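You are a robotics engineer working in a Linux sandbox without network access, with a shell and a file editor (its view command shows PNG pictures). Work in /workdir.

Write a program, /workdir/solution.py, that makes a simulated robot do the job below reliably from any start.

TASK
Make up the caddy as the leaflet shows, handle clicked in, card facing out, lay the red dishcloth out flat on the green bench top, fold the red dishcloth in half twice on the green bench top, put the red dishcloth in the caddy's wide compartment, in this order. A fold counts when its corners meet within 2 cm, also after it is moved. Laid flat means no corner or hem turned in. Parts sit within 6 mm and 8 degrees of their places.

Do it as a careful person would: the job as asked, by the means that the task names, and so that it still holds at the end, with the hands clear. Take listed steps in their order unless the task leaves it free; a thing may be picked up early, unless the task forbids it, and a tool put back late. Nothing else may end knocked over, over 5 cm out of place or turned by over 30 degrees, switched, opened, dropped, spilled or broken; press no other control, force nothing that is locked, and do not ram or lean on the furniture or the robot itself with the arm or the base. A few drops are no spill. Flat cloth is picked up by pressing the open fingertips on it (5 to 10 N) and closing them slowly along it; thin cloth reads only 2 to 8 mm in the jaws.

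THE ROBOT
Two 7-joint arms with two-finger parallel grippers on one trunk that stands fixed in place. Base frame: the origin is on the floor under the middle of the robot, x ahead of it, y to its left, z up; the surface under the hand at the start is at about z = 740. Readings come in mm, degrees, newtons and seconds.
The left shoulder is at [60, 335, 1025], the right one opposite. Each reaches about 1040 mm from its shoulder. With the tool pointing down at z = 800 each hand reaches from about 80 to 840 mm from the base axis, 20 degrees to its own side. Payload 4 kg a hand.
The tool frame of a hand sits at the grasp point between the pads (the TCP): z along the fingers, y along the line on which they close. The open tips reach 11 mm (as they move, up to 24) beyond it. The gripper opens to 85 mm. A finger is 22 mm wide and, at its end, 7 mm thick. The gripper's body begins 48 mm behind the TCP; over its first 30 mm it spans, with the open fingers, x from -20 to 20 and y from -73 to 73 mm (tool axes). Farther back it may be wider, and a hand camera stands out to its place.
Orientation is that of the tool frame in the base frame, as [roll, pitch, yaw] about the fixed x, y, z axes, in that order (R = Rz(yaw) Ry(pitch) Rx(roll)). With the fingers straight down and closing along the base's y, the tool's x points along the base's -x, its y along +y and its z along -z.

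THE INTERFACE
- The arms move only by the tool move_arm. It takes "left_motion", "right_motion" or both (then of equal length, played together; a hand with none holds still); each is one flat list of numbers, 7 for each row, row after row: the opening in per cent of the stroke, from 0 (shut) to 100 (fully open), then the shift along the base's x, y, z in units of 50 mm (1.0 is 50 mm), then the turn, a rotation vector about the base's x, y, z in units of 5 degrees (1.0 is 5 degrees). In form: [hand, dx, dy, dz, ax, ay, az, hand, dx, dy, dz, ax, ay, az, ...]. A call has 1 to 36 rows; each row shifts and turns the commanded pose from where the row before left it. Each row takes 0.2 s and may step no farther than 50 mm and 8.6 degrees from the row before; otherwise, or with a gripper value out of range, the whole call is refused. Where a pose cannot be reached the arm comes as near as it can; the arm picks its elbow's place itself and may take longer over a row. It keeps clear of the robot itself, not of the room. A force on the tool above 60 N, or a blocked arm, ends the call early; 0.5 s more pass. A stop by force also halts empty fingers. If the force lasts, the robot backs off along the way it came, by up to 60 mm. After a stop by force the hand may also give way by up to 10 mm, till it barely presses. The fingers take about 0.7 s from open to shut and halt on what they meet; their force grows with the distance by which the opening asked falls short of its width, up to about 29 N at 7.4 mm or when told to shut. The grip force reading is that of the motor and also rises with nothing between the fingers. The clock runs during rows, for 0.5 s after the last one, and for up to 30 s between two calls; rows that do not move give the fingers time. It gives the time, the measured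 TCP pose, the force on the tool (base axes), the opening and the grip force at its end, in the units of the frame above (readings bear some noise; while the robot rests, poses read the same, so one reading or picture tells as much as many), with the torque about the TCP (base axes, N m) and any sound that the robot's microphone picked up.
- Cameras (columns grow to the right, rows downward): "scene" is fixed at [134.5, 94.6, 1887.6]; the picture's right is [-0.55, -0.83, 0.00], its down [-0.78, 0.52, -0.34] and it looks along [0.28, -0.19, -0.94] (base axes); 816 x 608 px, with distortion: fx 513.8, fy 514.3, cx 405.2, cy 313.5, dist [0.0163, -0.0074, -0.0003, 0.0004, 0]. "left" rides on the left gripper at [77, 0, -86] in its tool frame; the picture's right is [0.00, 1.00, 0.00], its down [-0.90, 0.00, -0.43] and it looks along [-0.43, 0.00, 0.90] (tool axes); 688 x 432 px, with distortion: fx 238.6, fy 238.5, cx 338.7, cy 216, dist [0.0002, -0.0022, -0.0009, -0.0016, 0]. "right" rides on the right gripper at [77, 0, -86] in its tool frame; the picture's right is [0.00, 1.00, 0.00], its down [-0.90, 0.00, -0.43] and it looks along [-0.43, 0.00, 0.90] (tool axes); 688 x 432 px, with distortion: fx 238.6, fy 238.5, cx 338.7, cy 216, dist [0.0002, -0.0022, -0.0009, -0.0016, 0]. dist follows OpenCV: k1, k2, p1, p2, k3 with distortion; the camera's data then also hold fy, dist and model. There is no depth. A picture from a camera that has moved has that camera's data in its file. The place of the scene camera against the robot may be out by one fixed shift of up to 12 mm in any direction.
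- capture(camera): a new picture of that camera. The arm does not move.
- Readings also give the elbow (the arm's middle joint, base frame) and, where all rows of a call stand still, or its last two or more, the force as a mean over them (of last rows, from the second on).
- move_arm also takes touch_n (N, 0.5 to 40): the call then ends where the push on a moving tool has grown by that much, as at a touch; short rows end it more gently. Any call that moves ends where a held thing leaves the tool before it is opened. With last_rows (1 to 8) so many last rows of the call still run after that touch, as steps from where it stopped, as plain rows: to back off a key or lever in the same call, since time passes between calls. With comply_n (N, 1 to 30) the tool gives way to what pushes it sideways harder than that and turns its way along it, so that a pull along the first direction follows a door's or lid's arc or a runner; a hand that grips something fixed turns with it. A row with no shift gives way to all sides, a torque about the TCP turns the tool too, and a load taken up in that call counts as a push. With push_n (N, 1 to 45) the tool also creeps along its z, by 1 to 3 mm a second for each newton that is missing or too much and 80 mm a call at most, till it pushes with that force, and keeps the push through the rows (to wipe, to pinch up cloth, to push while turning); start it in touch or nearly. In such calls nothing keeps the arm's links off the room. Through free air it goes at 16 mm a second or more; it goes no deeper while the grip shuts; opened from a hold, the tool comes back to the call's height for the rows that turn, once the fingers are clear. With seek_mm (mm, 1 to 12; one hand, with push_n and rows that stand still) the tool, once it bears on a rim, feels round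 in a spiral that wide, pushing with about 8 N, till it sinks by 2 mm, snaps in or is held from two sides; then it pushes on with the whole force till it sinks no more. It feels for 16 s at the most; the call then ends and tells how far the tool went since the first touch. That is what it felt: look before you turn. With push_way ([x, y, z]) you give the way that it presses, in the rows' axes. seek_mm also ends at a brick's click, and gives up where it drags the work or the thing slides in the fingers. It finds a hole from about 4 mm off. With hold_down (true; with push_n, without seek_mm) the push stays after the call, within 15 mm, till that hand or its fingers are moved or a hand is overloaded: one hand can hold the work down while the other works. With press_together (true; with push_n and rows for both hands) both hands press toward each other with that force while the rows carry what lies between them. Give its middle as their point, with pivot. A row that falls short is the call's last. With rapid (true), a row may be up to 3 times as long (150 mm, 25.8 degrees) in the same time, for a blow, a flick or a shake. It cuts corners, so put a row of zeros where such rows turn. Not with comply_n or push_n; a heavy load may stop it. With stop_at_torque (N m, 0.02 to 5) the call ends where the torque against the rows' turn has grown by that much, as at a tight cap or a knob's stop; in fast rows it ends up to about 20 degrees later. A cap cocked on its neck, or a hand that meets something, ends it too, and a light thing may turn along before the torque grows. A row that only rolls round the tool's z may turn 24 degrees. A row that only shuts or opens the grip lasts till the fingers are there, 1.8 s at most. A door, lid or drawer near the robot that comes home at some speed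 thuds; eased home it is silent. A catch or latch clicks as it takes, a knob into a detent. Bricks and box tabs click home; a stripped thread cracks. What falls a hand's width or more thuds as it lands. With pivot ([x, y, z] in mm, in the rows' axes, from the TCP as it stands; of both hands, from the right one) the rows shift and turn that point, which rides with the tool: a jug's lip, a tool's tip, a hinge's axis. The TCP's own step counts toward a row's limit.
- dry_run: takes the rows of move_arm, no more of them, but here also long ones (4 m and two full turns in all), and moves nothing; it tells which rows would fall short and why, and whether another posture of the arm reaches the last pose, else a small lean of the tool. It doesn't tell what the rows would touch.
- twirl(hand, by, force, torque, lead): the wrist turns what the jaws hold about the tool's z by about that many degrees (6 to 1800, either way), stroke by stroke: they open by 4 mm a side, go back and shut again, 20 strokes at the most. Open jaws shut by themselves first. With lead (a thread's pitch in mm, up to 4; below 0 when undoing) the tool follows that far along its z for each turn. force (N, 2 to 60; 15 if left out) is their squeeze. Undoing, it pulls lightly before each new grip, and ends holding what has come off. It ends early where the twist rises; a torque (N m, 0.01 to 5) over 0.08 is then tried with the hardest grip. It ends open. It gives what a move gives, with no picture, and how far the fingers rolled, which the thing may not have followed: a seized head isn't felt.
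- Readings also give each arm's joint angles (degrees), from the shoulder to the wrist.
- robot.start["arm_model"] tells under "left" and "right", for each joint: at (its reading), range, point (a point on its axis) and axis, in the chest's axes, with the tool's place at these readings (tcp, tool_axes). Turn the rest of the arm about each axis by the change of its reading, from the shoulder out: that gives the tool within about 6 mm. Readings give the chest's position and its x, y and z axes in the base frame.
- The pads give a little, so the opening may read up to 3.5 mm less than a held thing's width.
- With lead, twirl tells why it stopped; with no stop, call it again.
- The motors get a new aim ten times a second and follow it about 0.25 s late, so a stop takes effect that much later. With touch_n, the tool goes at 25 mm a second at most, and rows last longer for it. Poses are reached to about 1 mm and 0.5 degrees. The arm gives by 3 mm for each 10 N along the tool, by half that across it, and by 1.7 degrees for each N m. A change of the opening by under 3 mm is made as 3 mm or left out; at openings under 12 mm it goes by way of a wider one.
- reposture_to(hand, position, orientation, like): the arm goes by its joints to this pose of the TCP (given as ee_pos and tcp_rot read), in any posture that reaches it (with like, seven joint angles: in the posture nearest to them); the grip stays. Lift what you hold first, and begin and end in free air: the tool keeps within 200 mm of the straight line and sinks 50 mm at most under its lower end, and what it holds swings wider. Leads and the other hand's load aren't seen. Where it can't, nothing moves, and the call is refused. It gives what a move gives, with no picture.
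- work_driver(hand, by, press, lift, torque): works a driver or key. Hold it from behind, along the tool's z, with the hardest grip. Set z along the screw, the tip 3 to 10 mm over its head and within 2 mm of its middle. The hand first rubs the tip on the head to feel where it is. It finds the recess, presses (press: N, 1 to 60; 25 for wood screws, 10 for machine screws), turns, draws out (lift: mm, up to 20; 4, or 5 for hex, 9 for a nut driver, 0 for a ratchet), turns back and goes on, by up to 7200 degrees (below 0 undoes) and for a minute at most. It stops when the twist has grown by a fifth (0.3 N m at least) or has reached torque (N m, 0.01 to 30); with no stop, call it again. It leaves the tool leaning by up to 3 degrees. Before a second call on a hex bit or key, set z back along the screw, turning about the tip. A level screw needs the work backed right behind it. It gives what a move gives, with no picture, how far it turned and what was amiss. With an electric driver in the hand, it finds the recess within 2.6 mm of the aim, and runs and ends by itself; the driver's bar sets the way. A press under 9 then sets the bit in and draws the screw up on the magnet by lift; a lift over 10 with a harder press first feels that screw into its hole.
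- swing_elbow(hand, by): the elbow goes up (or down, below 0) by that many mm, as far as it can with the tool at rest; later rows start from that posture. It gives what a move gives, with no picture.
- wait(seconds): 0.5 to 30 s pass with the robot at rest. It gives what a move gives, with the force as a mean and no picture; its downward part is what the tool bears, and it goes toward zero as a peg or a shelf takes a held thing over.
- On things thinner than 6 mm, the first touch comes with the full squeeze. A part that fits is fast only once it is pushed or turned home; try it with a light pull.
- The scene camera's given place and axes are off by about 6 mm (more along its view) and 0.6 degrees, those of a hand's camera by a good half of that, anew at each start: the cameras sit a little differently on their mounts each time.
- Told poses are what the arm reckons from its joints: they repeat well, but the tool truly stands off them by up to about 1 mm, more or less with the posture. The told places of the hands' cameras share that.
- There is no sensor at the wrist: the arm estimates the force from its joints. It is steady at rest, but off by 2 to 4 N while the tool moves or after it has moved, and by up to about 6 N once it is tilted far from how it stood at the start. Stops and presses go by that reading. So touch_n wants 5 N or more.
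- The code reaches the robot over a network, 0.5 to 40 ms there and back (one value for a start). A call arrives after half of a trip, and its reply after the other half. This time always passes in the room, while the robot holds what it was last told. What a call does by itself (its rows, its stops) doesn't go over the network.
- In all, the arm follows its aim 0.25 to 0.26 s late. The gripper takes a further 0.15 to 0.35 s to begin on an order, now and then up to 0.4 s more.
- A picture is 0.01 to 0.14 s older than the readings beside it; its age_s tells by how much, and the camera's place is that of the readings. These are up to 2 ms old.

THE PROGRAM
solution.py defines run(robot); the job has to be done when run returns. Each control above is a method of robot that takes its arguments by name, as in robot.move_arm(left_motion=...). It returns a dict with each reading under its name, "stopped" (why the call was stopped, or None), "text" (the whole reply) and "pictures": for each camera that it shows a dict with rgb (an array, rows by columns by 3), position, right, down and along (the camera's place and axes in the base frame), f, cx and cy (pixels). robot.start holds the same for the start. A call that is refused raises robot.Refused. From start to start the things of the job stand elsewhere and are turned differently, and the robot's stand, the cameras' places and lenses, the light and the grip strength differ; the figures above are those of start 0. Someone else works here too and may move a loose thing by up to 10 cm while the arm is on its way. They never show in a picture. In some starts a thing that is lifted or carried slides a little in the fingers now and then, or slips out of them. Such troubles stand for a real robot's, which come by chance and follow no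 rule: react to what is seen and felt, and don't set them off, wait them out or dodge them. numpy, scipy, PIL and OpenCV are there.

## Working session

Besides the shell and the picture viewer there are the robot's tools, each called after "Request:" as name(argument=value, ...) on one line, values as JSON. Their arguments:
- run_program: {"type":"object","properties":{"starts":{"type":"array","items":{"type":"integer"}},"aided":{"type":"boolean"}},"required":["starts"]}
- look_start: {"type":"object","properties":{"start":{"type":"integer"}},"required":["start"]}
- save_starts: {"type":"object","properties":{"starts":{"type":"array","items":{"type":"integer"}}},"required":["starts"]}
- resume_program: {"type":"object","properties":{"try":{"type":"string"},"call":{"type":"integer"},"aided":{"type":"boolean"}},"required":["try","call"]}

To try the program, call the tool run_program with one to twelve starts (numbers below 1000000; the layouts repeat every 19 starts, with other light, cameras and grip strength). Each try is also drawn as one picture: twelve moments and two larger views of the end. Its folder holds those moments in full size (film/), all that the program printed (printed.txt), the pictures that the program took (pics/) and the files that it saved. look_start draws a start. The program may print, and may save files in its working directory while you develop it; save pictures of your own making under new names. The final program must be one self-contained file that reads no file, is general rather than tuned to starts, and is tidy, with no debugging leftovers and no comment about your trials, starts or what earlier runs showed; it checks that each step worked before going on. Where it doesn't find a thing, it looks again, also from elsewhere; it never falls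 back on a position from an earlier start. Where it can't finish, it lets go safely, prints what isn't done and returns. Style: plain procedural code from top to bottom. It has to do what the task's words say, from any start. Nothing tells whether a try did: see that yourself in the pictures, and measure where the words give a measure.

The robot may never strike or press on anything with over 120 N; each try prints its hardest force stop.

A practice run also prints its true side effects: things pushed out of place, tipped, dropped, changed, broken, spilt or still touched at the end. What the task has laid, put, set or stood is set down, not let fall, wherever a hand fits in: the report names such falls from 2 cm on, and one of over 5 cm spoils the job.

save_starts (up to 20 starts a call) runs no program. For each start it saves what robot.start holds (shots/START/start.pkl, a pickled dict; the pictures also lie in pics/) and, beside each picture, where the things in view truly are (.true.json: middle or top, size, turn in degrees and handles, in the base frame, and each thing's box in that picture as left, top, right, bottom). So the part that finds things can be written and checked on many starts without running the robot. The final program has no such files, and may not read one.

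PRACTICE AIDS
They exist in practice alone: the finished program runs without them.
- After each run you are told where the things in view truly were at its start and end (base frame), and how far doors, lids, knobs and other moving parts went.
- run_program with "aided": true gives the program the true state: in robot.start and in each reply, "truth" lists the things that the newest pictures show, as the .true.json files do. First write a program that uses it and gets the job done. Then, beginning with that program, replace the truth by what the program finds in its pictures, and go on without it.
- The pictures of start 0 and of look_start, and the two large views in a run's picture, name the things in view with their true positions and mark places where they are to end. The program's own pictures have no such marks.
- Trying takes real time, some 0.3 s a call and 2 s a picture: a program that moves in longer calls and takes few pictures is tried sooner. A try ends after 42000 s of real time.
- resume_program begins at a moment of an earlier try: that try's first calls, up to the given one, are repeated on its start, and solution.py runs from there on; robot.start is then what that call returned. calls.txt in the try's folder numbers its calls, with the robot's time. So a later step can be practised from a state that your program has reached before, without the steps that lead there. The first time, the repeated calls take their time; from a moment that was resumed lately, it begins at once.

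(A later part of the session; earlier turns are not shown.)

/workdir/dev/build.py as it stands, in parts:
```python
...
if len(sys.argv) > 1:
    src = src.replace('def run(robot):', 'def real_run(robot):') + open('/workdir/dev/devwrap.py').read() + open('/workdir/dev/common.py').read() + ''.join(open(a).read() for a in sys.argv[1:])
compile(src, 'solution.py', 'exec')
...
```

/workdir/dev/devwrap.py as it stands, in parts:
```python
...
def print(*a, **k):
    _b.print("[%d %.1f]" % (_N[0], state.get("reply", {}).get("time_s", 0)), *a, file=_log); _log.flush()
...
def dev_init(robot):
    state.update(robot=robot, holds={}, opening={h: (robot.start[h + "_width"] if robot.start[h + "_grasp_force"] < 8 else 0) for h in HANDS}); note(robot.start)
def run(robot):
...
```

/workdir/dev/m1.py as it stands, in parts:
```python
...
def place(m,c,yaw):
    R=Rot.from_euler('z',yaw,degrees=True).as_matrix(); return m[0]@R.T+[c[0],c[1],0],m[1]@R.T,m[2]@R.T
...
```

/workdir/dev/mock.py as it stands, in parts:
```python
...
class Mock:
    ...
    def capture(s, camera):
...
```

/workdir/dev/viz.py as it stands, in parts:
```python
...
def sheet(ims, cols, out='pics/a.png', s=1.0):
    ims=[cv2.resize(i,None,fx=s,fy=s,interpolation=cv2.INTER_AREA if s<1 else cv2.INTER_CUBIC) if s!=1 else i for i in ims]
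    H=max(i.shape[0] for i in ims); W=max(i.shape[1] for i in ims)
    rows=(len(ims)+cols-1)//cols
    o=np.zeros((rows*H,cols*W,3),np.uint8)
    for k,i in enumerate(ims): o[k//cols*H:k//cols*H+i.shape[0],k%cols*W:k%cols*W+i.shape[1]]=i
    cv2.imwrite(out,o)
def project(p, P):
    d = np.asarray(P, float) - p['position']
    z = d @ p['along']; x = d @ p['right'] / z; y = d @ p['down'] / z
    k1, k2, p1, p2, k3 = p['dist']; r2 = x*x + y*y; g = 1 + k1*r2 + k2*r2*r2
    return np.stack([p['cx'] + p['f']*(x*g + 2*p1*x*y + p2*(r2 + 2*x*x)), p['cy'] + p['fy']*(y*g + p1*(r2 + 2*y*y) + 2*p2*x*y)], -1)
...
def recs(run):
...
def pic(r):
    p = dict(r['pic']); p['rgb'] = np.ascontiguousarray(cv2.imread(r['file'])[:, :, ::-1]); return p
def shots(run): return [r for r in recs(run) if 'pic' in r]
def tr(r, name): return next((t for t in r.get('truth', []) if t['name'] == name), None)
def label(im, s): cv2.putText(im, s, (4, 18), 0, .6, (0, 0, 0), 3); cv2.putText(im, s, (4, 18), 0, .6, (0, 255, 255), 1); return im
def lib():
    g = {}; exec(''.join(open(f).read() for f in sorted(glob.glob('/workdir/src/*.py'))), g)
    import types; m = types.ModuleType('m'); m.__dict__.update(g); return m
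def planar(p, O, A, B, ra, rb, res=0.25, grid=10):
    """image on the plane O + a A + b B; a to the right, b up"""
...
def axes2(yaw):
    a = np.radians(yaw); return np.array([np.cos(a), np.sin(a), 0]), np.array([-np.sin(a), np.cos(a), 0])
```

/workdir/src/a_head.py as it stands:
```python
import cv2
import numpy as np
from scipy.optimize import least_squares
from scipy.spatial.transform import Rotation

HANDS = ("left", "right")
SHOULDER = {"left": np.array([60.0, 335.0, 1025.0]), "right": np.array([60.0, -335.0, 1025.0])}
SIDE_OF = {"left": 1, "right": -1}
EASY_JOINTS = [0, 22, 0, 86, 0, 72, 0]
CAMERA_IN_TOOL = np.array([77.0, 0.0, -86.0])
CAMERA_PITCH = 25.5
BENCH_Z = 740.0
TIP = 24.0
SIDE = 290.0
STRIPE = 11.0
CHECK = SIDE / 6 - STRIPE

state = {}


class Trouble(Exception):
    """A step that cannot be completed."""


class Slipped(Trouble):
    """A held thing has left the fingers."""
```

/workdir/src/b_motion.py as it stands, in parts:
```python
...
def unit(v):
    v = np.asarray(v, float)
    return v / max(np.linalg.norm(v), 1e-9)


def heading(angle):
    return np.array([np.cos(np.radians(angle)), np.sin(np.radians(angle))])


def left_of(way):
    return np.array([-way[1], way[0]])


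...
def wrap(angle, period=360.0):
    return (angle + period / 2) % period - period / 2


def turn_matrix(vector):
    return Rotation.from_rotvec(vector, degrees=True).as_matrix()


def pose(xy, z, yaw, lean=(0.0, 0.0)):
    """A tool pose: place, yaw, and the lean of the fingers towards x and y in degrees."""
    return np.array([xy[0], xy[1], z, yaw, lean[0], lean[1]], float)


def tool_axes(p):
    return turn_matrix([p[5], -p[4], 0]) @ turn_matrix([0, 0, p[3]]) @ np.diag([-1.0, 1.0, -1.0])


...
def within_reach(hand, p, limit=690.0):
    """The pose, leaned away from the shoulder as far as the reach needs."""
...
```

View /workdir/pics/a.png

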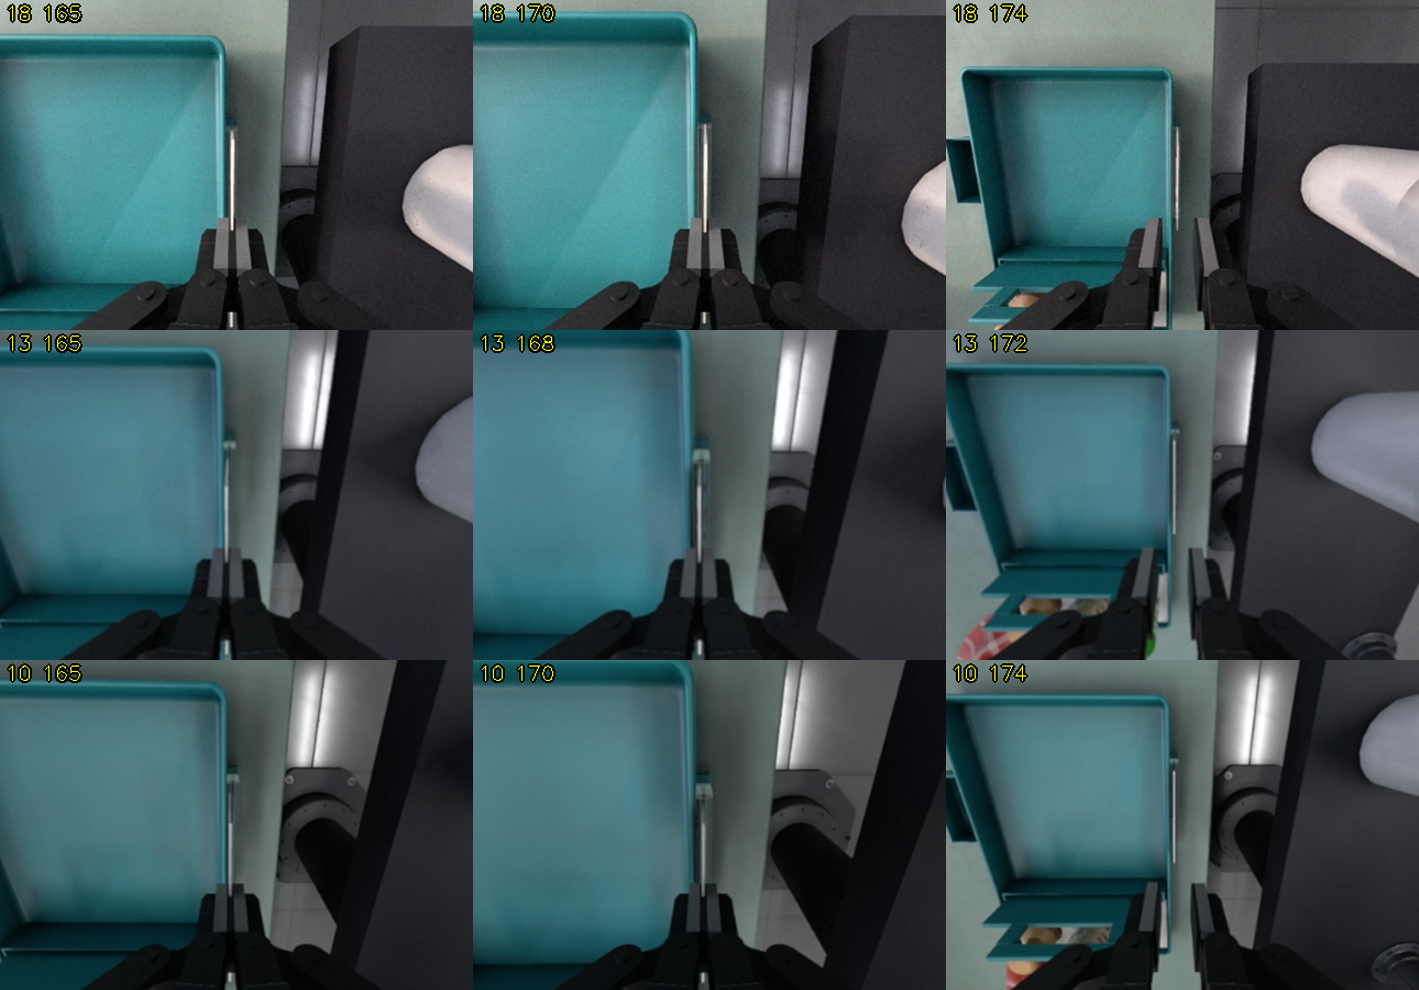

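```bash
cd /workdir && python - <<'E'
import sys; sys.path.insert(0,'/workdir')
from dev.viz import *
ims=[]
for s,ns in ((18,(165,174)),(13,(165,168,172)),(8,(163,166,170))):
    for r in shots(f'runs/022_start{s}'):
        if r['n'] in ns:
            p=pic(r); w=tr(r,"caddy's wide compartment"); A,B=axes2(w['yaw']); O=np.array([*w['top'][:2],778.])
            ims.append(label(planar(p,O,A,B,(-10,70),(-125,-95),res=.125,grid=5),'%d %d'%(s,r['n'])))
sheet(ims,2)
E
```

```text
(no output)
```

View /workdir/pics/a.png

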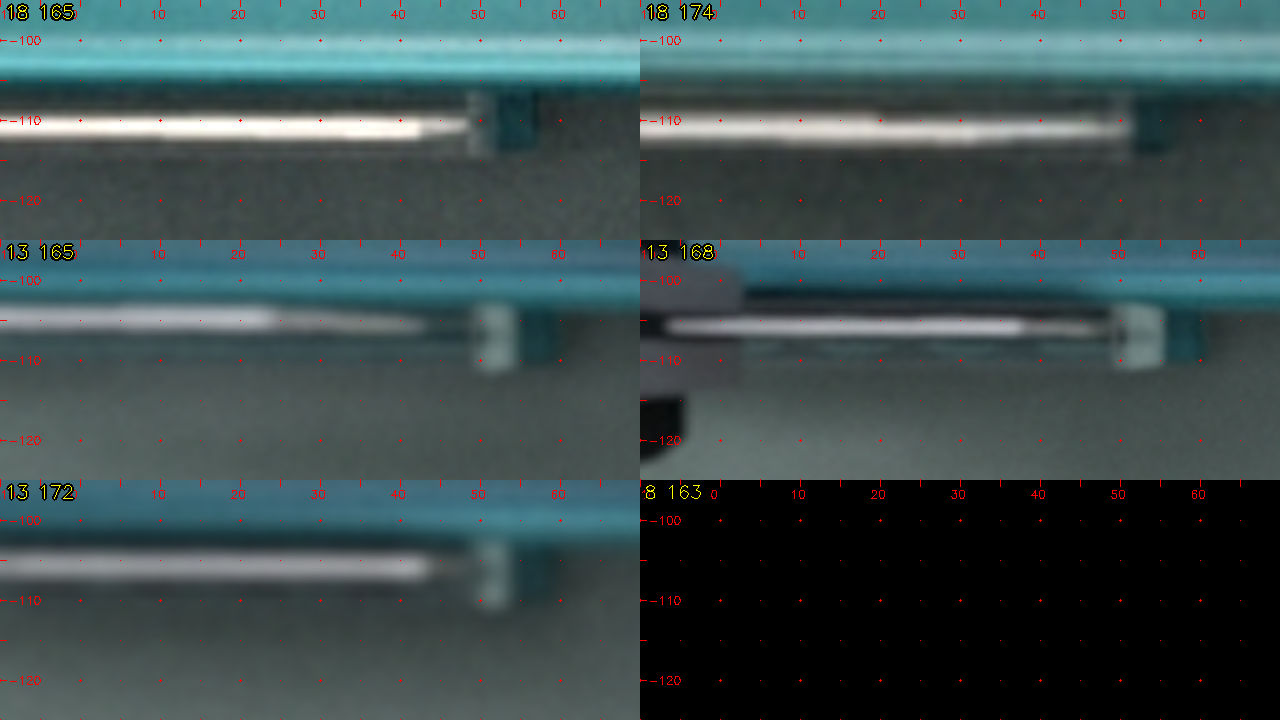

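```bash
cd /workdir && python - <<'E'
import sys; sys.path.insert(0,'/workdir')
from dev.viz import *
ims=[]
for s in (8,10,13,18):
    R=recs(f'runs/022_start{s}'); k=0
    for a,b in zip(R,R[1:]):
        if 'pic' in b and b['n']>37 and 'left_motion' in a['kw'] and abs(a['left_ee_pos'][2]-940)<3 and a['left_ee_pos'][1]>200 and a['left_width']>80:
            ims.append(label(bgr(pic(b))[0:220,235:445].copy(),'%d %d'%(s,b['n']))); k+=1
    ims+=[ims[0]*0]*(7-k)
sheet(ims,7,s=1.0)
ims=[]
for s in (8,10,13,18): ims+=[bgr(pic(r)) for r in shots(f'runs/022_start{s}')[:2]]
sheet(ims,2,out='pics/b.png',s=.75)
E
```

```text
(no output)
```

View /workdir/pics/a.png

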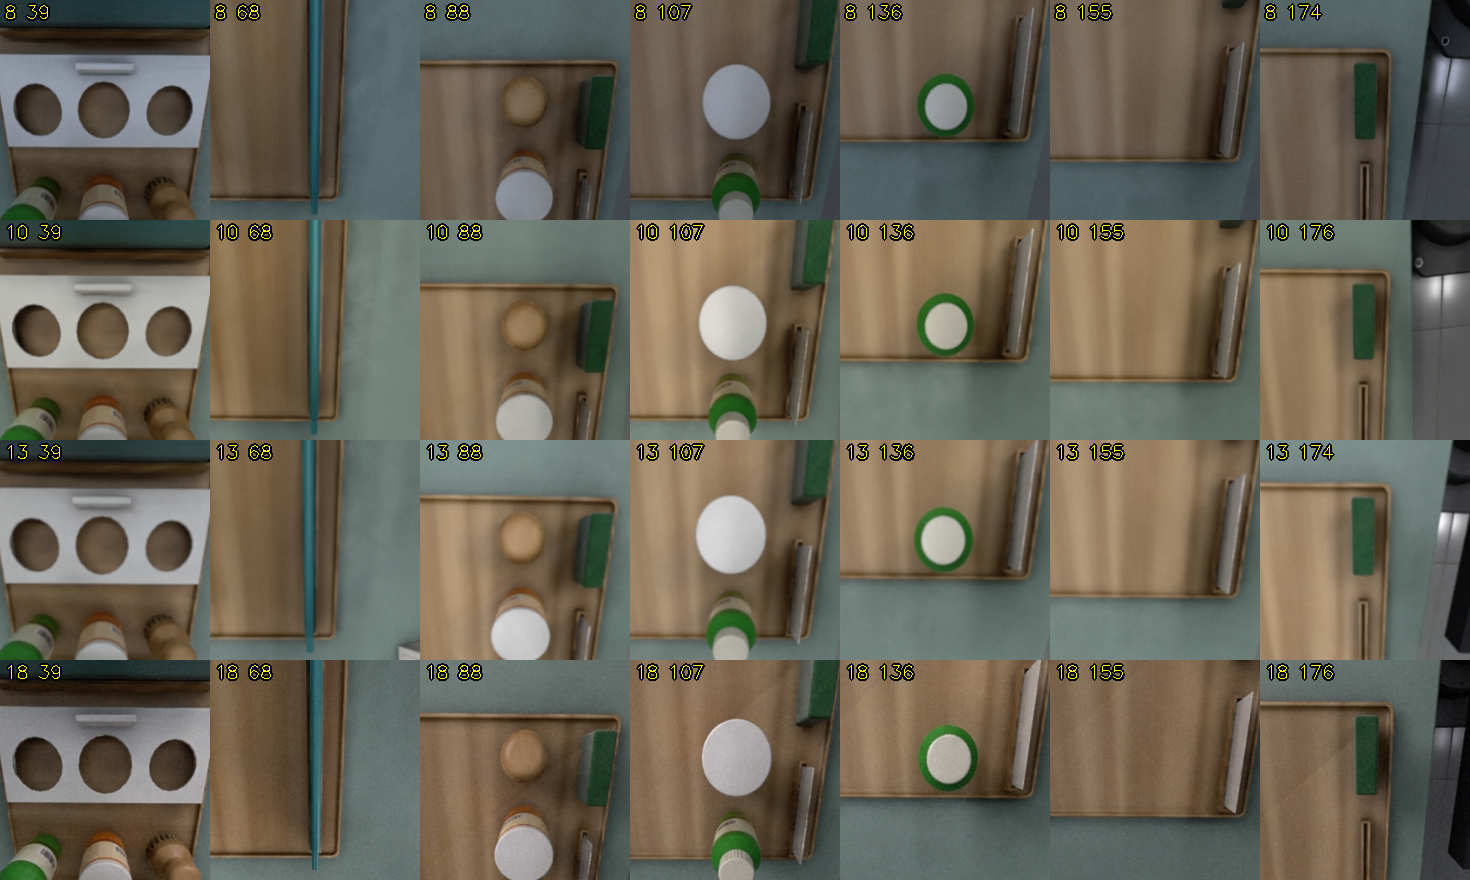

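View /workdir/pics/b.png

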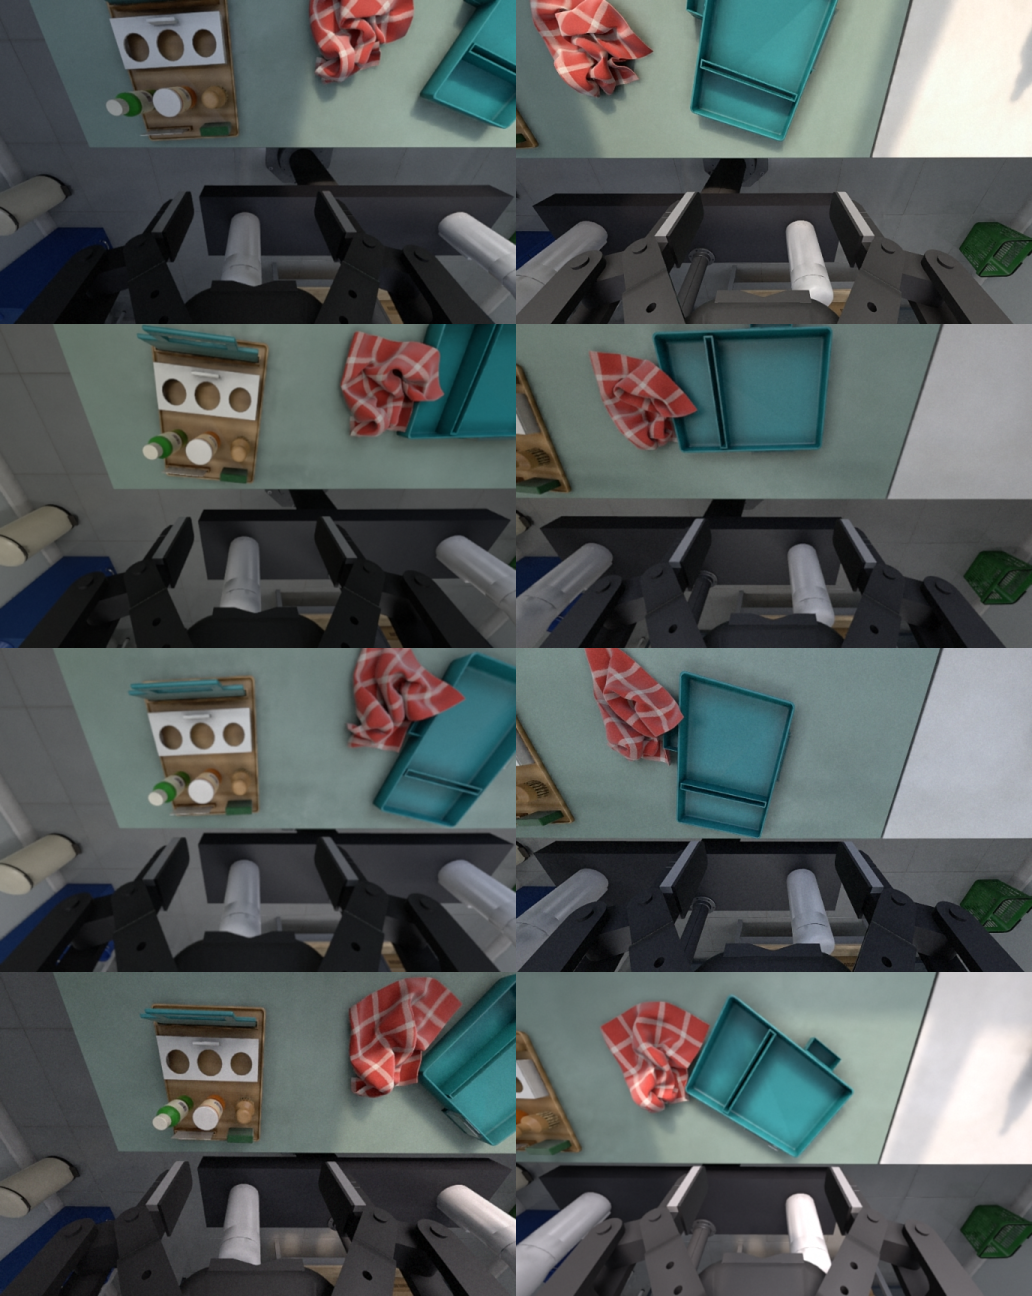

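```bash
cd /workdir && python - <<'E'
import sys; sys.path.insert(0,'/workdir')
from dev.viz import *
ims=[]
for s in (8,):
    R=recs(f'runs/022_start{s}')
    hov=[int(l.split()[0][1:]) for l in open(f'runs/022_start{s}/log.txt') if '] hover' in l]
    ims+=[label(bgr(pic(r)),str(r['n'])) for r in R if r['n'] in hov[1:]]
sheet(ims,2,s=1)
ims=[]
for s in (8,10,13,18):
    p=pic([r for r in shots(f'runs/022_start{s}') if r['n']==88][0]); L=np.log(cv2.GaussianBlur(p['rgb'].astype(np.float32),(0,0),.8)+8)[55:155,290:390]
    ims.append(bgr(p)[55:155,290:390])
    for w in ((1,0,-1),(.5,.5,0),(1,1,-1.6)):
        c=L@np.float32(w); c=np.clip((c-np.median(c))*300+128,0,255).astype(np.uint8); ims.append(cv2.cvtColor(c,cv2.COLOR_GRAY2BGR))
sheet(ims,8,out='pics/b.png',s=1.7)
E
```

```text
(no output)
```

View /workdir/pics/a.png

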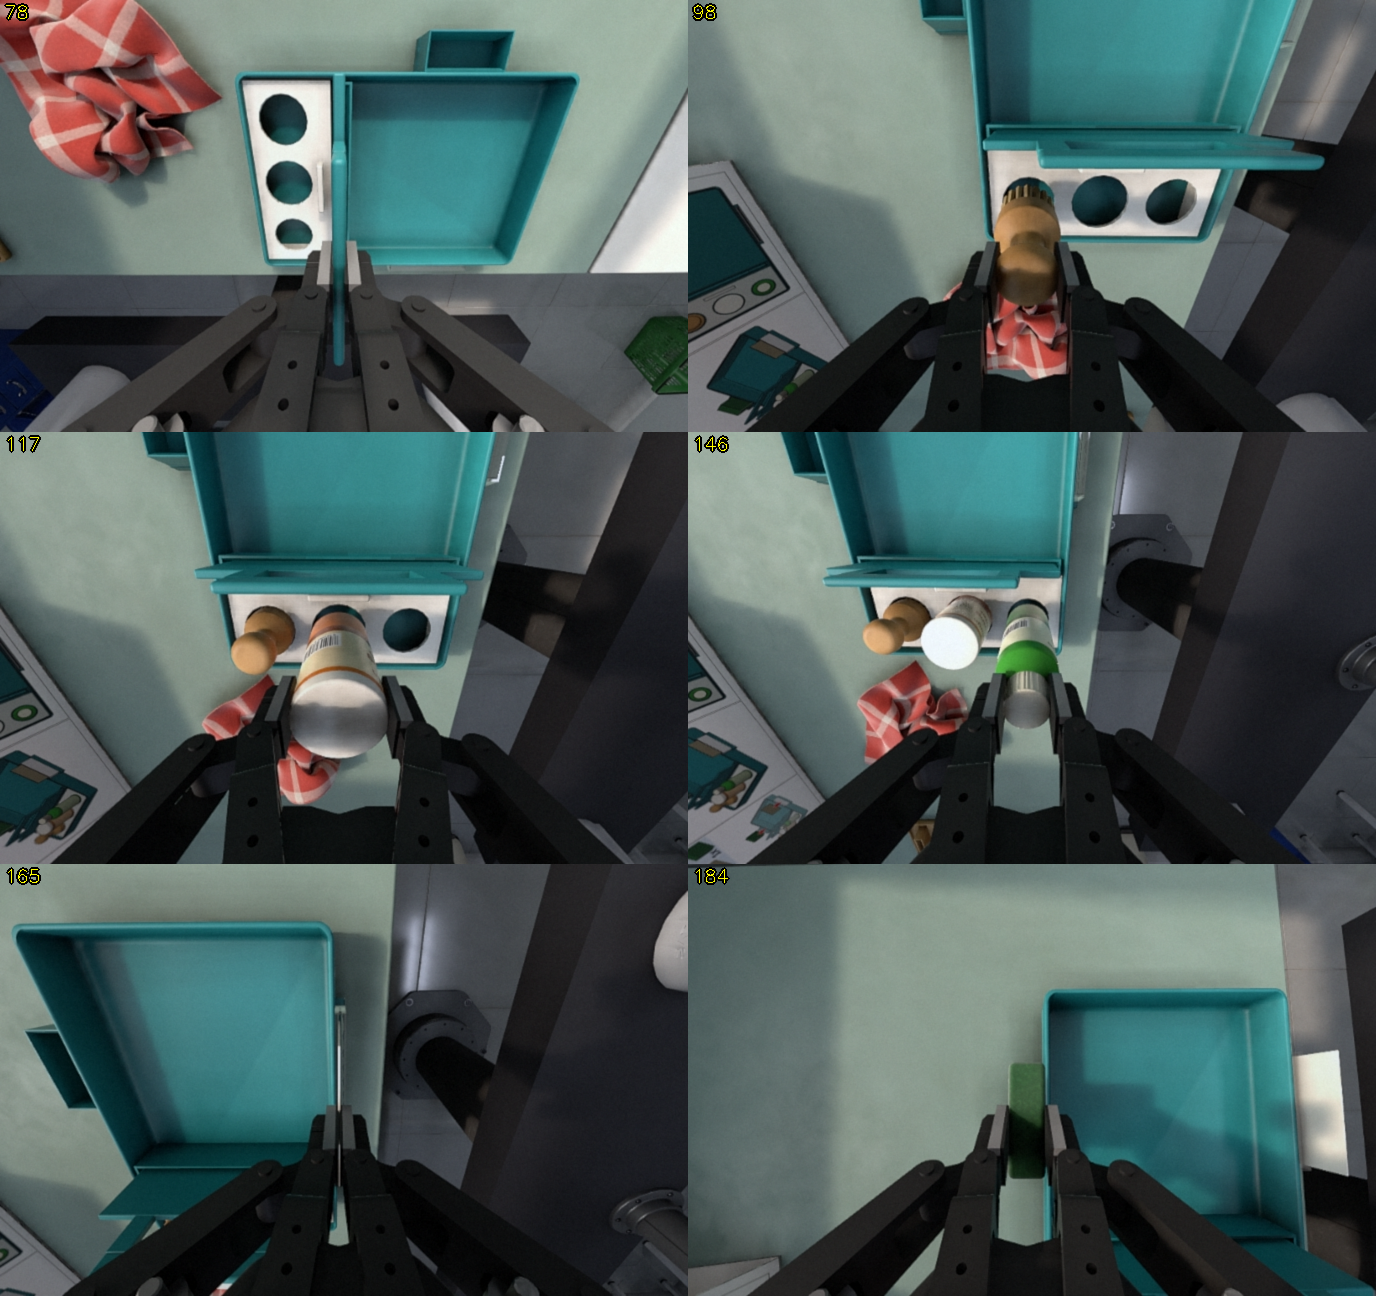

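View /workdir/pics/b.png

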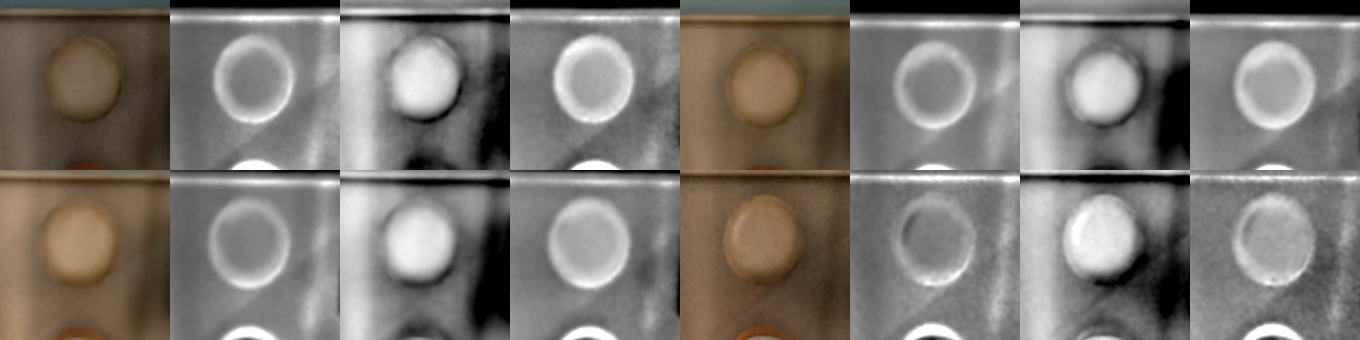

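```bash
cd /workdir
cat > src/c_camera.py <<'E'


# ---------------------------------------------------------------- cameras

def take(camera):
    """A new picture, with the camera's place and axes corrected for how it sits on its mount."""
    picture = dict(state["robot"].capture(camera=camera)["pictures"][camera])
    picture["position"] = np.asarray(picture["position"], float)
    picture["axes"] = np.stack([picture[k] for k in ("right", "down", "along")], 1)
    return remounted(picture, state["mount"][camera])


def remounted(picture, mount):
    """The picture with its camera shifted and turned in its own axes."""
    axes = picture["axes"]
    return {**picture, "position": picture["position"] + axes @ mount[:3], "axes": axes @ turn_matrix(mount[3:])}


def project(picture, points):
    """Pixels of points in the base frame; what lies behind the camera falls far outside."""
    local = (np.asarray(points, float) - picture["position"]) @ picture["axes"]
    depth = np.maximum(local[..., 2], 1e-3)
    x, y = np.clip(local[..., 0] / depth, -3, 3), np.clip(local[..., 1] / depth, -3, 3)
    k1, k2, p1, p2, k3 = picture["dist"]
    r2 = np.minimum(x * x + y * y, 4.0)
    gain = 1 + r2 * (k1 + r2 * (k2 + r2 * k3))
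    u = picture["cx"] + picture["f"] * (x * gain + 2 * p1 * x * y + p2 * (r2 + 2 * x * x))
    v = picture["cy"] + picture["fy"] * (y * gain + p1 * (r2 + 2 * y * y) + 2 * p2 * x * y)
    return np.stack([u, v], -1)


def plan_view(picture, image, middle, half, z, step=1.0, unseen=0.0):
    """An image laid onto a level plane; rows run along y and columns along x."""
    ticks = np.arange(-half, half + step / 2, step)
    x, y = np.meshgrid(middle[0] + ticks, middle[1] + ticks)
    uv = project(picture, np.stack([x, y, np.full_like(x, z)], -1)).astype(np.float32)
    return cv2.remap(image, uv[..., 0], uv[..., 1], cv2.INTER_LINEAR, borderValue=unseen)


def log_colours(picture):
    """The logarithms of red, green and blue; their differences depend little on the light."""
    return np.moveaxis(np.log(cv2.GaussianBlur(picture["rgb"].astype(np.float32), (0, 0), 0.7) + 6), 2, 0)


def view_pose(hand, target, z, yaw, back=0.0):
    """The pose at a height that has the hand's camera over a place, or so far back from it."""
    for _ in range(3):
        p = within_reach(hand, pose(np.asarray(target[:2]) + (77 - back) * heading(yaw), z, yaw))
        p[:2] += target[:2] - back * heading(yaw) - (p[:3] + tool_axes(p) @ CAMERA_IN_TOOL)[:2]
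    return p
E
cat > src/d_see_parts.py <<'E'


# ---------------------------------------------------------------- seeing rigid things

def on(place, xy):
    """A point or points of a thing's own frame on the bench; a place is x, y and yaw."""
    xy = np.asarray(xy, float)
    return place[:2] + xy[..., :1] * heading(place[2]) + xy[..., 1:2] * heading(place[2] + 90)


def edge(start, end, outward, drop, spacing=7.0):
    """Samples of a straight edge: point, tangent, outward way, and the height of the side below it."""
    start, end = np.array(start, float), np.array(end, float)
    count = max(2, int(np.linalg.norm(end - start) / spacing))
    return [[*point, *unit(end - start), *outward, drop] for point in np.linspace(start, end, count)]


def box(half_x, half_y, z, drop, corner=3.0):
    ends = [edge((s * half_x, corner - half_y, z), (s * half_x, half_y - corner, z), (s, 0, 0), drop, min(7, half_y / 3))
            for s in (-1, 1)]
    sides = [edge((corner - half_x, s * half_y, z), (half_x - corner, s * half_y, z), (0, s, 0), drop) for s in (-1, 1)]
    return sum(ends + sides, [])


def ring(x, y, z, radius, drop, outward=1):
    ways = [heading(angle) for angle in range(0, 360, 15)]
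    return [[x + radius * w[0], y + radius * w[1], z, *left_of(w), 0, *(outward * w), 0, drop] for w in ways]


def outline_of(name):
    """A thing's edges over its foot, the colour that sets it off, and the contrast to be expected."""
    if name == "caddy":
        edges = [e for e in box(155, 105, 40, 40, 14) if not (abs(e[0] - 50) < 56 and abs(e[1]) == 105)]
        edges += edge((18, 136, 36), (82, 136, 36), (0, 1, 0), 36)
        return np.array(edges), "teal", 0.25
    if name == "insert":
        edges = box(40, 98, 30, 30) + sum((ring(HOLE_X, y, 30, r, 2, -1) for y, r in HOLES.values()), [])
        return np.array(edges), "white", 0.4
    if name == "handle":
        ends = [edge((-1, y, 128), (1, y, 128), (0, np.sign(y), 0), 0, 0.4) for y in (-59, 59)]
        return np.array(sum(ends, []) + [e for e in box(3, 59, 128, 4) if e[6]]), "teal", 0.3
    if name == "card":
        ends = [edge((x, 0, 38), (x, 0, 50), (np.sign(x), 0, 0), 0, 3) for x in (-45, 45)]
        return np.array(sum(ends, []) + edge((-42, 0, 55), (42, 0, 55), (0, 0, 1), 0)), "pale", 0.2
    edges, colour, contrast = {"brush": (ring(0, 0, 45, 21.5, 3), "wood", 0.08),
                               "tub": (ring(0, 0, 99, 23.5, 20), "white", 0.4),
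                               "bottle": (ring(0, 0, 128, 12.3, 10), "white", 0.5),
                               "pad": (box(31, 10, 49, 20), "green", 0.25)}[name]
    return np.array(edges), colour, contrast


def colour_map(picture, colour):
    red, green, blue = log_colours(picture)
    return {"teal": np.clip(np.minimum(green, blue) - red, 0.3, 1.3), "white": blue, "pale": 2 * blue - red,
            "wood": red + green - 1.6 * blue, "green": green - np.maximum(red, blue)}[colour]


def placed(edges, place, foot):
    """The points, tangents and outward ways of edges in the base frame."""
    turn = turn_matrix([0, 0, place[2]])
    return edges[:, :3] @ turn.T + [place[0], place[1], foot], edges[:, 3:6] @ turn.T, edges[:, 6:9] @ turn.T


def search(picture, name, foot, near, radius, turn):
    """The place, within a radius and a turn of another, at which a thing's outline shows best."""
    edges, colour, contrast = outline_of(name)
    image = colour_map(picture, colour)
    size = np.linalg.norm(edges[:, :2], axis=1).max()
    step = 4.0 if size > 150 else 1.5
    margin, count = int(size / step) + 4, 2 * int(radius / step) + 1
    half = (margin + count // 2) * step
    plans, best = {}, (-1.0, near)

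    def window(point):
        z = round(point[2])
        if z not in plans:
            plans[z] = plan_view(picture, image, near, half, z, step, np.nan)
        j, i = margin + np.round(point[:2] / step).astype(int)
        return plans[z][i:i + count, j:j + count]

    for yaw in near[2] + np.linspace(-turn, turn, 2 * int(np.radians(turn) * size / step / 2) + 1):
        points, _, outward = placed(edges[::1 + len(edges) // 80], [0, 0, yaw], foot)
        steps = [window(p - 1.6 * step * w) - window(p + 1.6 * step * w) for p, w in zip(points, outward)]
        score = np.nan_to_num(np.clip(np.array(steps) / contrast, -1, 1)).mean(0)
        i, j = np.unravel_index(score.argmax(), score.shape)
        if score[i, j] > best[0]:
            best = score[i, j], np.array([*(near[:2] + step * (np.array([j, i]) - count // 2)), yaw])
    return best[1]


def find_edges(picture, image, edges, place, foot, reach, contrast):
    """For the edges that the camera sees free: which they are, their normals, and the pixels where they lie."""
    points, tangent, outward = placed(edges, place, foot)
    pixels = project(picture, points)
    normal = (project(picture, points + tangent) - pixels)[:, ::-1] * [1, -1]
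    normal *= np.sign(np.sum(normal * (project(picture, points + outward) - pixels), 1))[:, None]
    normal /= np.linalg.norm(normal, axis=1)[:, None] + 1e-9
    to_camera = picture["position"] - points
    free = edges[:, 9] * np.sum(to_camera * outward, 1) < 0.6 * to_camera[:, 2]
    free &= (np.abs(pixels[:, 0] - picture["cx"]) < 330) & (pixels[:, 1] > 5) & (pixels[:, 1] < FINGER_ROW)
    ticks = np.arange(-reach - 1, reach + 1.1, 0.25)
    lines = (pixels[:, None] + ticks[:, None] * normal[:, None]).astype(np.float32)
    profile = cv2.remap(image, lines[..., 0], lines[..., 1], cv2.INTER_CUBIC)
    fall, ticks = profile[:, :-8] - profile[:, 8:], ticks[4:-4]
    peak = fall.argmax(1)
    weights = np.clip(fall - 0.7 * fall.max(1)[:, None], 1e-9, None) * (np.abs(ticks - ticks[peak, None]) < 2)
    seen = free & (fall.max(1) > 0.3 * contrast) & (peak > 0) & (peak < len(ticks) - 1)
    offset = weights @ ticks / weights.sum(1)
    return seen, normal[seen], (pixels + offset[:, None] * normal)[seen], free.sum()


def fit(pictures, name, foot, place, calibrate=False):
    """Fits a thing's outline to pictures: its place, the share of its edges that agree, and the camera's mount."""
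    edges, colour, contrast = outline_of(name)
    images = [colour_map(picture, colour) for picture in pictures]
    leeway = np.array([50, 50, 20, 1.0] + ([4, 4, 4, 0.4, 0.4, 0.4] if calibrate else []))
    change = np.zeros(len(leeway))

    def views(change):
        return [remounted(picture, change[4:]) if calibrate else picture for picture in pictures]

    def misses(change):
        points = placed(edges, place + change[:3], foot)[0]
        return np.concatenate([np.sum((project(view, points[seen]) - pixels) * normal, 1) + change[3]
                               for view, (seen, normal, pixels, _) in zip(views(change), found)])

    for reach in (9, 6, 3, 2) if calibrate else (5, 3, 2):
        found = [find_edges(view, image, edges, place + change[:3], foot, reach, contrast)
                 for view, image in zip(views(change), images)]
        change = least_squares(lambda c: np.append(misses(c), 0.3 * c / leeway), change, loss="soft_l1", f_scale=0.3).x
    share = np.sum(np.abs(misses(change)) < 1) / max(sum(f[3] for f in found), len(edges) / 3)
    return place + change[:3], share, change[4:]
E
python - <<'E'
s=open('/workdir/src/a_head.py').read()
s=s.replace('CAMERA_PITCH = 25.5\n','FINGER_ROW = 245\n').replace('state = {}','HOLE_X = -6.3\nHOLES = {"brush": (64, 23.2), "tub": (0, 25.4), "bottle": (-64, 22.4)}\n\nstate = {}')
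open('/workdir/src/a_head.py','w').write(s)
s=open('/workdir/dev/viz.py').read()
s=s.replace("[:, :, ::-1]); return p","[:, :, ::-1]); p['position']=np.array(p['position'],float); p['axes']=np.stack([p[k] for k in ('right','down','along')],1); return p")
open('/workdir/dev/viz.py','w').write(s)
s=open('/workdir/dev/devwrap.py').read()
s=s.replace("state.update(robot=robot, holds={},","state.update(robot=robot, holds={}, mount={c: np.zeros(6) for c in ('left', 'right', 'scene')},")
open('/workdir/dev/devwrap.py','w').write(s)
E
cat > dev/v2.py <<'E'
import sys,time; sys.path.insert(0,'/workdir')
from dev.viz import *
L=lib(); np.set_printoptions(precision=2,suppress=True,linewidth=200)
NAMES = {"insert": "white caddy insert", "handle": "teal caddy handle", "brush": "pot brush", "tub": "scouring powder tub", "bottle": "dish gel bottle", "card": "combo price card", "pad": "green scouring pad"}
def tp(r,n): t=tr(r,NAMES[n]); return np.array([*t['centre'][:2],t['yaw']],float)
def tc(r):
    w=tr(r,"caddy's wide compartment"); c=tr(r,'teal caddy'); p=np.array([*c['centre'][:2],c['yaw']],float); a=L.on(p,(0,-11.5))
    if w: a=(a+L.on(np.array([*w['top'][:2],c['yaw']]),(-50,0)))/2
    return np.array([*a,p[2]])
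def err(a,b): d=a-b; d[2]=L.wrap(d[2]); return d
MOUNT={}
if __name__=='__main__':
  for run in ['runs/021_start3','runs/021_start12']+sorted(glob.glob('runs/022*')):
    S=shots(run); R=recs(run); print('##',run)
    t=time.time(); r=S[1]; c=L.search(pic(r),'caddy',740,np.array([450,-230,0.]),220,180); f=L.fit([pic(r)],'caddy',740,c); print('survey',err(c,tc(r)),err(f[0],tc(r)),'%.2f'%f[1],'%.1fs'%(time.time()-t))
    cal=[r for r in S if 24<r['n']<=37 and r['kw']['camera']=='left']; c=tc(cal[0])
    for sub in ([0,1,2,3,4,5],[0,1,2,3],[0,2,4]):
        f=L.fit([pic(cal[i]) for i in sub],'caddy',740,c+[2,-2,.5],True); print('cal',err(f[0],c),'%.2f'%f[1],f[2])
        if len(sub)==4: m=f[2]
    MOUNT[run]=m
    r=S[0]; c=L.search(L.remounted(pic(r),m),'insert',746,np.array([450,380,0.]),200,30); print('survey insert',err(c,tp(r,'insert')))
    V=[b for a,b in zip(R,R[1:]) if 'pic' in b and b['n']>37 and 'left_motion' in a['kw'] and abs(a['left_ee_pos'][2]-940)<3 and a['left_ee_pos'][1]>200 and a['left_width']>80]
    for n,r in zip(NAMES,V):
        p=L.remounted(pic(r),m); t=tp(r,n); rnd=n in L.HOLES
        c=L.search(p,n,746,t+[9,-12,0 if rnd else 4],110,0 if rnd else 15); f=L.fit([p],n,746,c); print('  ',n,err(c,t),err(f[0],t),'%.2f'%f[1])
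  pickle.dump(MOUNT,open('dev/mounts.pkl','wb'))
E
python dev/v2.py
```

```text
## runs/021_start3
survey [-0.19 -2.37 -0.57] [-0.47 -7.78 -0.32] 0.22 1.6s
cal [ 0.38  0.37 -0.12] 0.09 [ 0.54  2.19  2.76 -0.   -0.18  0.35]
cal [-0.21  0.17  0.41] 0.33 [-2.    2.16  2.7   0.02  0.39  0.22]
cal [-0.39  0.02  0.55] 0.16 [-0.62  5.83  3.37  0.43  0.19  0.04]
survey insert [1.5  0.   0.33]
   insert [1.5  0.   0.67] [1.46 0.54 0.15] 1.00
   handle [  0. -12.   1.] [  1.12 -11.31   0.21] 0.89
## runs/021_start12
survey [2.81 2.09 1.57] [ 2.71  5.51 -0.19] 0.84 0.9s
cal [-0.55  0.32  0.48] 0.52 [ 0.5  -0.23  4.5  -1.41  0.27  0.64]
cal [-1.64 -0.55  0.29] 0.60 [ 2.67  1.27  0.47 -1.77 -0.03  0.11]
cal [ 6.58 -3.63  0.25] 0.44 [-2.18  2.05  0.16  0.03  0.12  0.05]
survey insert [-5.5   2.5   0.67]
   insert [-1.5   0.    0.67] [-0.72 -0.89  0.09] 0.71
   handle [  0.  -13.5   1. ] [  0.65 -14.52   0.04] 0.91
## runs/022_start10
survey [-3.38 -4.28  0.57] [-2.94  1.33 -0.14] 0.32 0.8s
cal [ 1.07  1.22 -1.14] 0.27 [-1.95 -3.57 -5.74 -0.55 -0.05  0.73]
cal [-1.5   0.76  1.41] 0.53 [-1.85  2.08 -2.38  0.54  1.27 -0.92]
cal [ 0.52  1.12 -0.73] 0.35 [-0.31 -1.44 -2.5  -0.04  0.02  0.29]
survey insert [-2.5 -1.   1. ]
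   insert [-1.5  -1.5   0.67] [-1.04 -0.72  1.18] 1.00
   handle [ -1.5 -12.    1. ] [ -0.8  -13.5    1.12] 0.89
   brush [-1.5  0.   0. ] [ -0.38   1.61 -12.01] 1.00
   tub [0. 0. 0.] [-0.02  1.47  0.2 ] 1.00
   bottle [-1.5  0.   0. ] [-0.05  1.12 -1.18] 1.00
   card [-3.  -1.5  4. ] [-2.59 -0.89  4.87] 0.60
   pad [0.  1.5 4. ] [-0.61  0.47  0.96] 1.00
## runs/022_start13
survey [-2.35  1.48  0.14] [-0.97  1.77 -0.68] 0.75 0.7s
cal [0.09 1.28 0.07] 0.08 [ 1.46  3.47 -0.71 -0.19 -0.03  0.03]
cal [ 1.33  1.02 -0.24] 0.41 [-4.82  1.93  5.76  0.59  0.87  0.75]
cal [ 1.84  1.4  -2.29] 0.89 [ 1.72  4.32 -4.13 -0.36 -1.69  2.09]
survey insert [ 5.   -4.   -1.33]
   insert [ 3.  0. -1.] [ 1.49  1.34 -0.66] 0.65
   handle [-1.5 -9.  -2. ] [ -2.49 -10.33  -0.53] 0.89
   brush [1.5 0.  0. ] [  2.82  -0.28 -14.1 ] 1.00
   tub [3. 0. 0.] [ 3.49  0.12 -9.15] 1.00
   bottle [3. 0. 0.] [3.37 1.24 0.  ] 1.00
   card [ 0.  -1.5 -1. ] [ 2.25  0.75 -0.55] 1.00
   pad [ 3.   0.  -3.5] [ 2.49  1.24 -0.72] 0.71
## runs/022_start18
survey [-5.71  1.56  0.57] [-6.35 -0.08 -1.52] 0.09 0.6s
cal [-2.36  1.69  1.38] 0.86 [ 1.05  3.25  1.14 -0.28  0.22 -1.03]
cal [-2.46  1.97  1.44] 0.96 [ 3.45  3.15 -0.77 -0.56 -0.15 -1.19]
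cal [-1.74  1.84  0.89] 0.58 [-0.47  3.69  1.99  0.01  0.12 -0.51]
survey insert [-5.5  2.5  1. ]
   insert [-3.   -1.5   0.67] [-2.49 -1.37  0.7 ] 0.93
   handle [  0. -15.   1.] [  0.47 -14.83  -0.39] 0.77
   brush [-3.   1.5  0. ] [-2.71  1.84  0.09] 0.83
   tub [-3.  0.  0.] [-3.65  1.17  0.25] 1.00
   bottle [-3.  0.  0.] [-3.59  1.11 -0.23] 0.92
   card [-6.  -4.5  4. ] [-5.02 -1.75  1.08] 0.80
   pad [-3.  0.  4.] [-2.89  1.18  0.45] 1.00
## runs/022_start8
survey [ 1.51 -0.2  -1.57] [ 2.96  3.04 -0.25] 0.08 0.6s
cal [-2.63 -0.49  1.72] 0.86 [ 2.85  3.09 -4.57  0.3   0.5  -1.7 ]
cal [-2.58  0.5   0.99] 0.90 [ 5.52  5.32 -9.21  0.17 -0.38 -1.2 ]
cal [-1.92 -0.99  2.03] 0.74 [ 0.45  0.22 -1.65  0.32  1.16 -1.85]
survey insert [-3.    3.    0.33]
   insert [-1.5  -1.5   0.67] [-1.03 -3.23  0.75] 0.62
   handle [  3. -15.   1.] [  4.05 -16.87   0.76] 0.83
   brush [-4.5  0.   0. ] [-2.2   0.77  2.67] 1.00
   tub [-1.5  1.5  0. ] [-2.25  1.5  -0.16] 0.88
   bottle [-4.5  1.5  0. ] [-4.5  1.5  0. ] 0.00
   card [-7.5 -3.   4. ] [-8.92 -5.94  0.51] 0.65
   pad [-3.   1.5 -3.5] [-2.85  1.06  0.53] 1.00
```

```bash
cd /workdir && cat > /tmp/d.py <<'E'
import sys; sys.path.insert(0,'/workdir')
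from dev.v2 import *
S=shots('runs/022_start13'); cal=[r for r in S if 24<r['n']<=37 and r['kw']['camera']=='left']; c=tc(cal[0])
E,col,k=L.outline_of('caddy'); ims=[]
for r in cal[:4]:
    p=pic(r); im=L.colour_map(p,col); seen,n,px,fr=L.find_edges(p,im,E,c,740,9,k); o=bgr(p)
    for u in L.project(p,L.placed(E,c,740)[0]): cv2.circle(o,tuple(np.round(u).astype(int)),1,(0,0,255),-1)
    for u in px: cv2.circle(o,tuple(np.round(u).astype(int)),1,(0,255,255),-1)
    ims.append(o[:300]); print(fr,seen.sum(),p['position'],c)
sheet(ims,2)
E
python /tmp/d.py
```

```text
61 61 [ 398.  -224.5 1033.4] [ 370.75 -239.    -90.  ]
67 67 [ 370.7 -199.9 1046.9] [ 370.75 -239.    -90.  ]
60 60 [ 331.5 -239.5 1046.7] [ 370.75 -239.    -90.  ]
41 41 [ 347.1 -255.8 1025.6] [ 370.75 -239.    -90.  ]
```

View /workdir/pics/a.png

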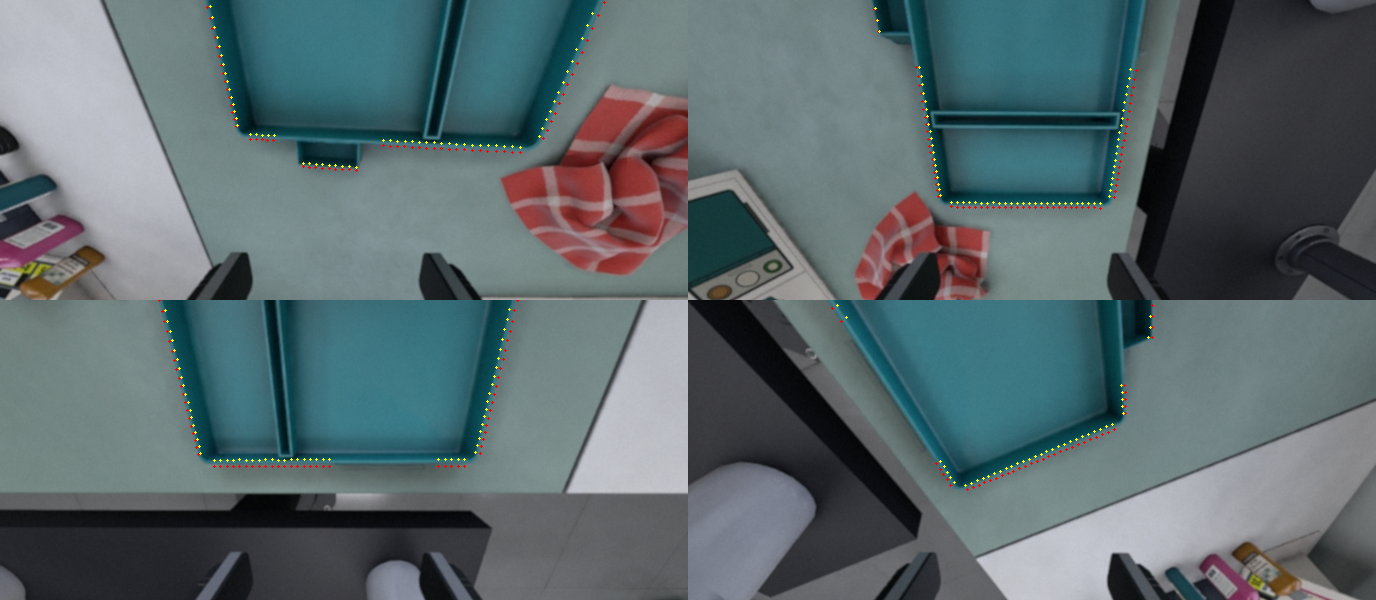

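```bash
cd /workdir && cat > /tmp/d.py <<'E'
import sys; sys.path.insert(0,'/workdir')
from dev.v2 import *
import scipy.optimize as so
S=shots('runs/022_start13'); cal=[r for r in S if 24<r['n']<=37 and r['kw']['camera']=='left']; c=tc(cal[0])
def ls(*a,**k):
    r=so.least_squares(*a,**k); print(r.status,r.nfev,r.cost,r.x,np.median(abs(r.fun))); return r
L.fit.__globals__['least_squares']=ls
print(L.fit([pic(r) for r in cal],'caddy',740,c,True))
E
python /tmp/d.py
```

```text
2 12 29.938035437625757 [ 1.79  0.93 -1.39 -2.63 -0.35  3.96 -0.97  0.15 -0.8   1.44] 0.2383378362018509
2 4 25.891141015714528 [ 1.79  0.88 -1.32 -2.65 -0.19  4.12 -0.83  0.19 -0.78  1.39] 0.20766343123498032
2 7 7.401387619964712 [ 1.5   0.24 -0.32 -2.59  1.24  4.99  0.59  0.48 -0.39  0.54] 0.15502692347635416
2 21 0.33394368419928055 [-0.06  1.12  0.46 -0.02  3.07  6.39 -0.42  0.23 -0.12 -0.28] 0.06286741104433237
(array([ 370.69, -237.88,  -89.54]), np.float64(0.08022922636103152), array([ 3.07,  6.39, -0.42,  0.23, -0.12, -0.28]))
```

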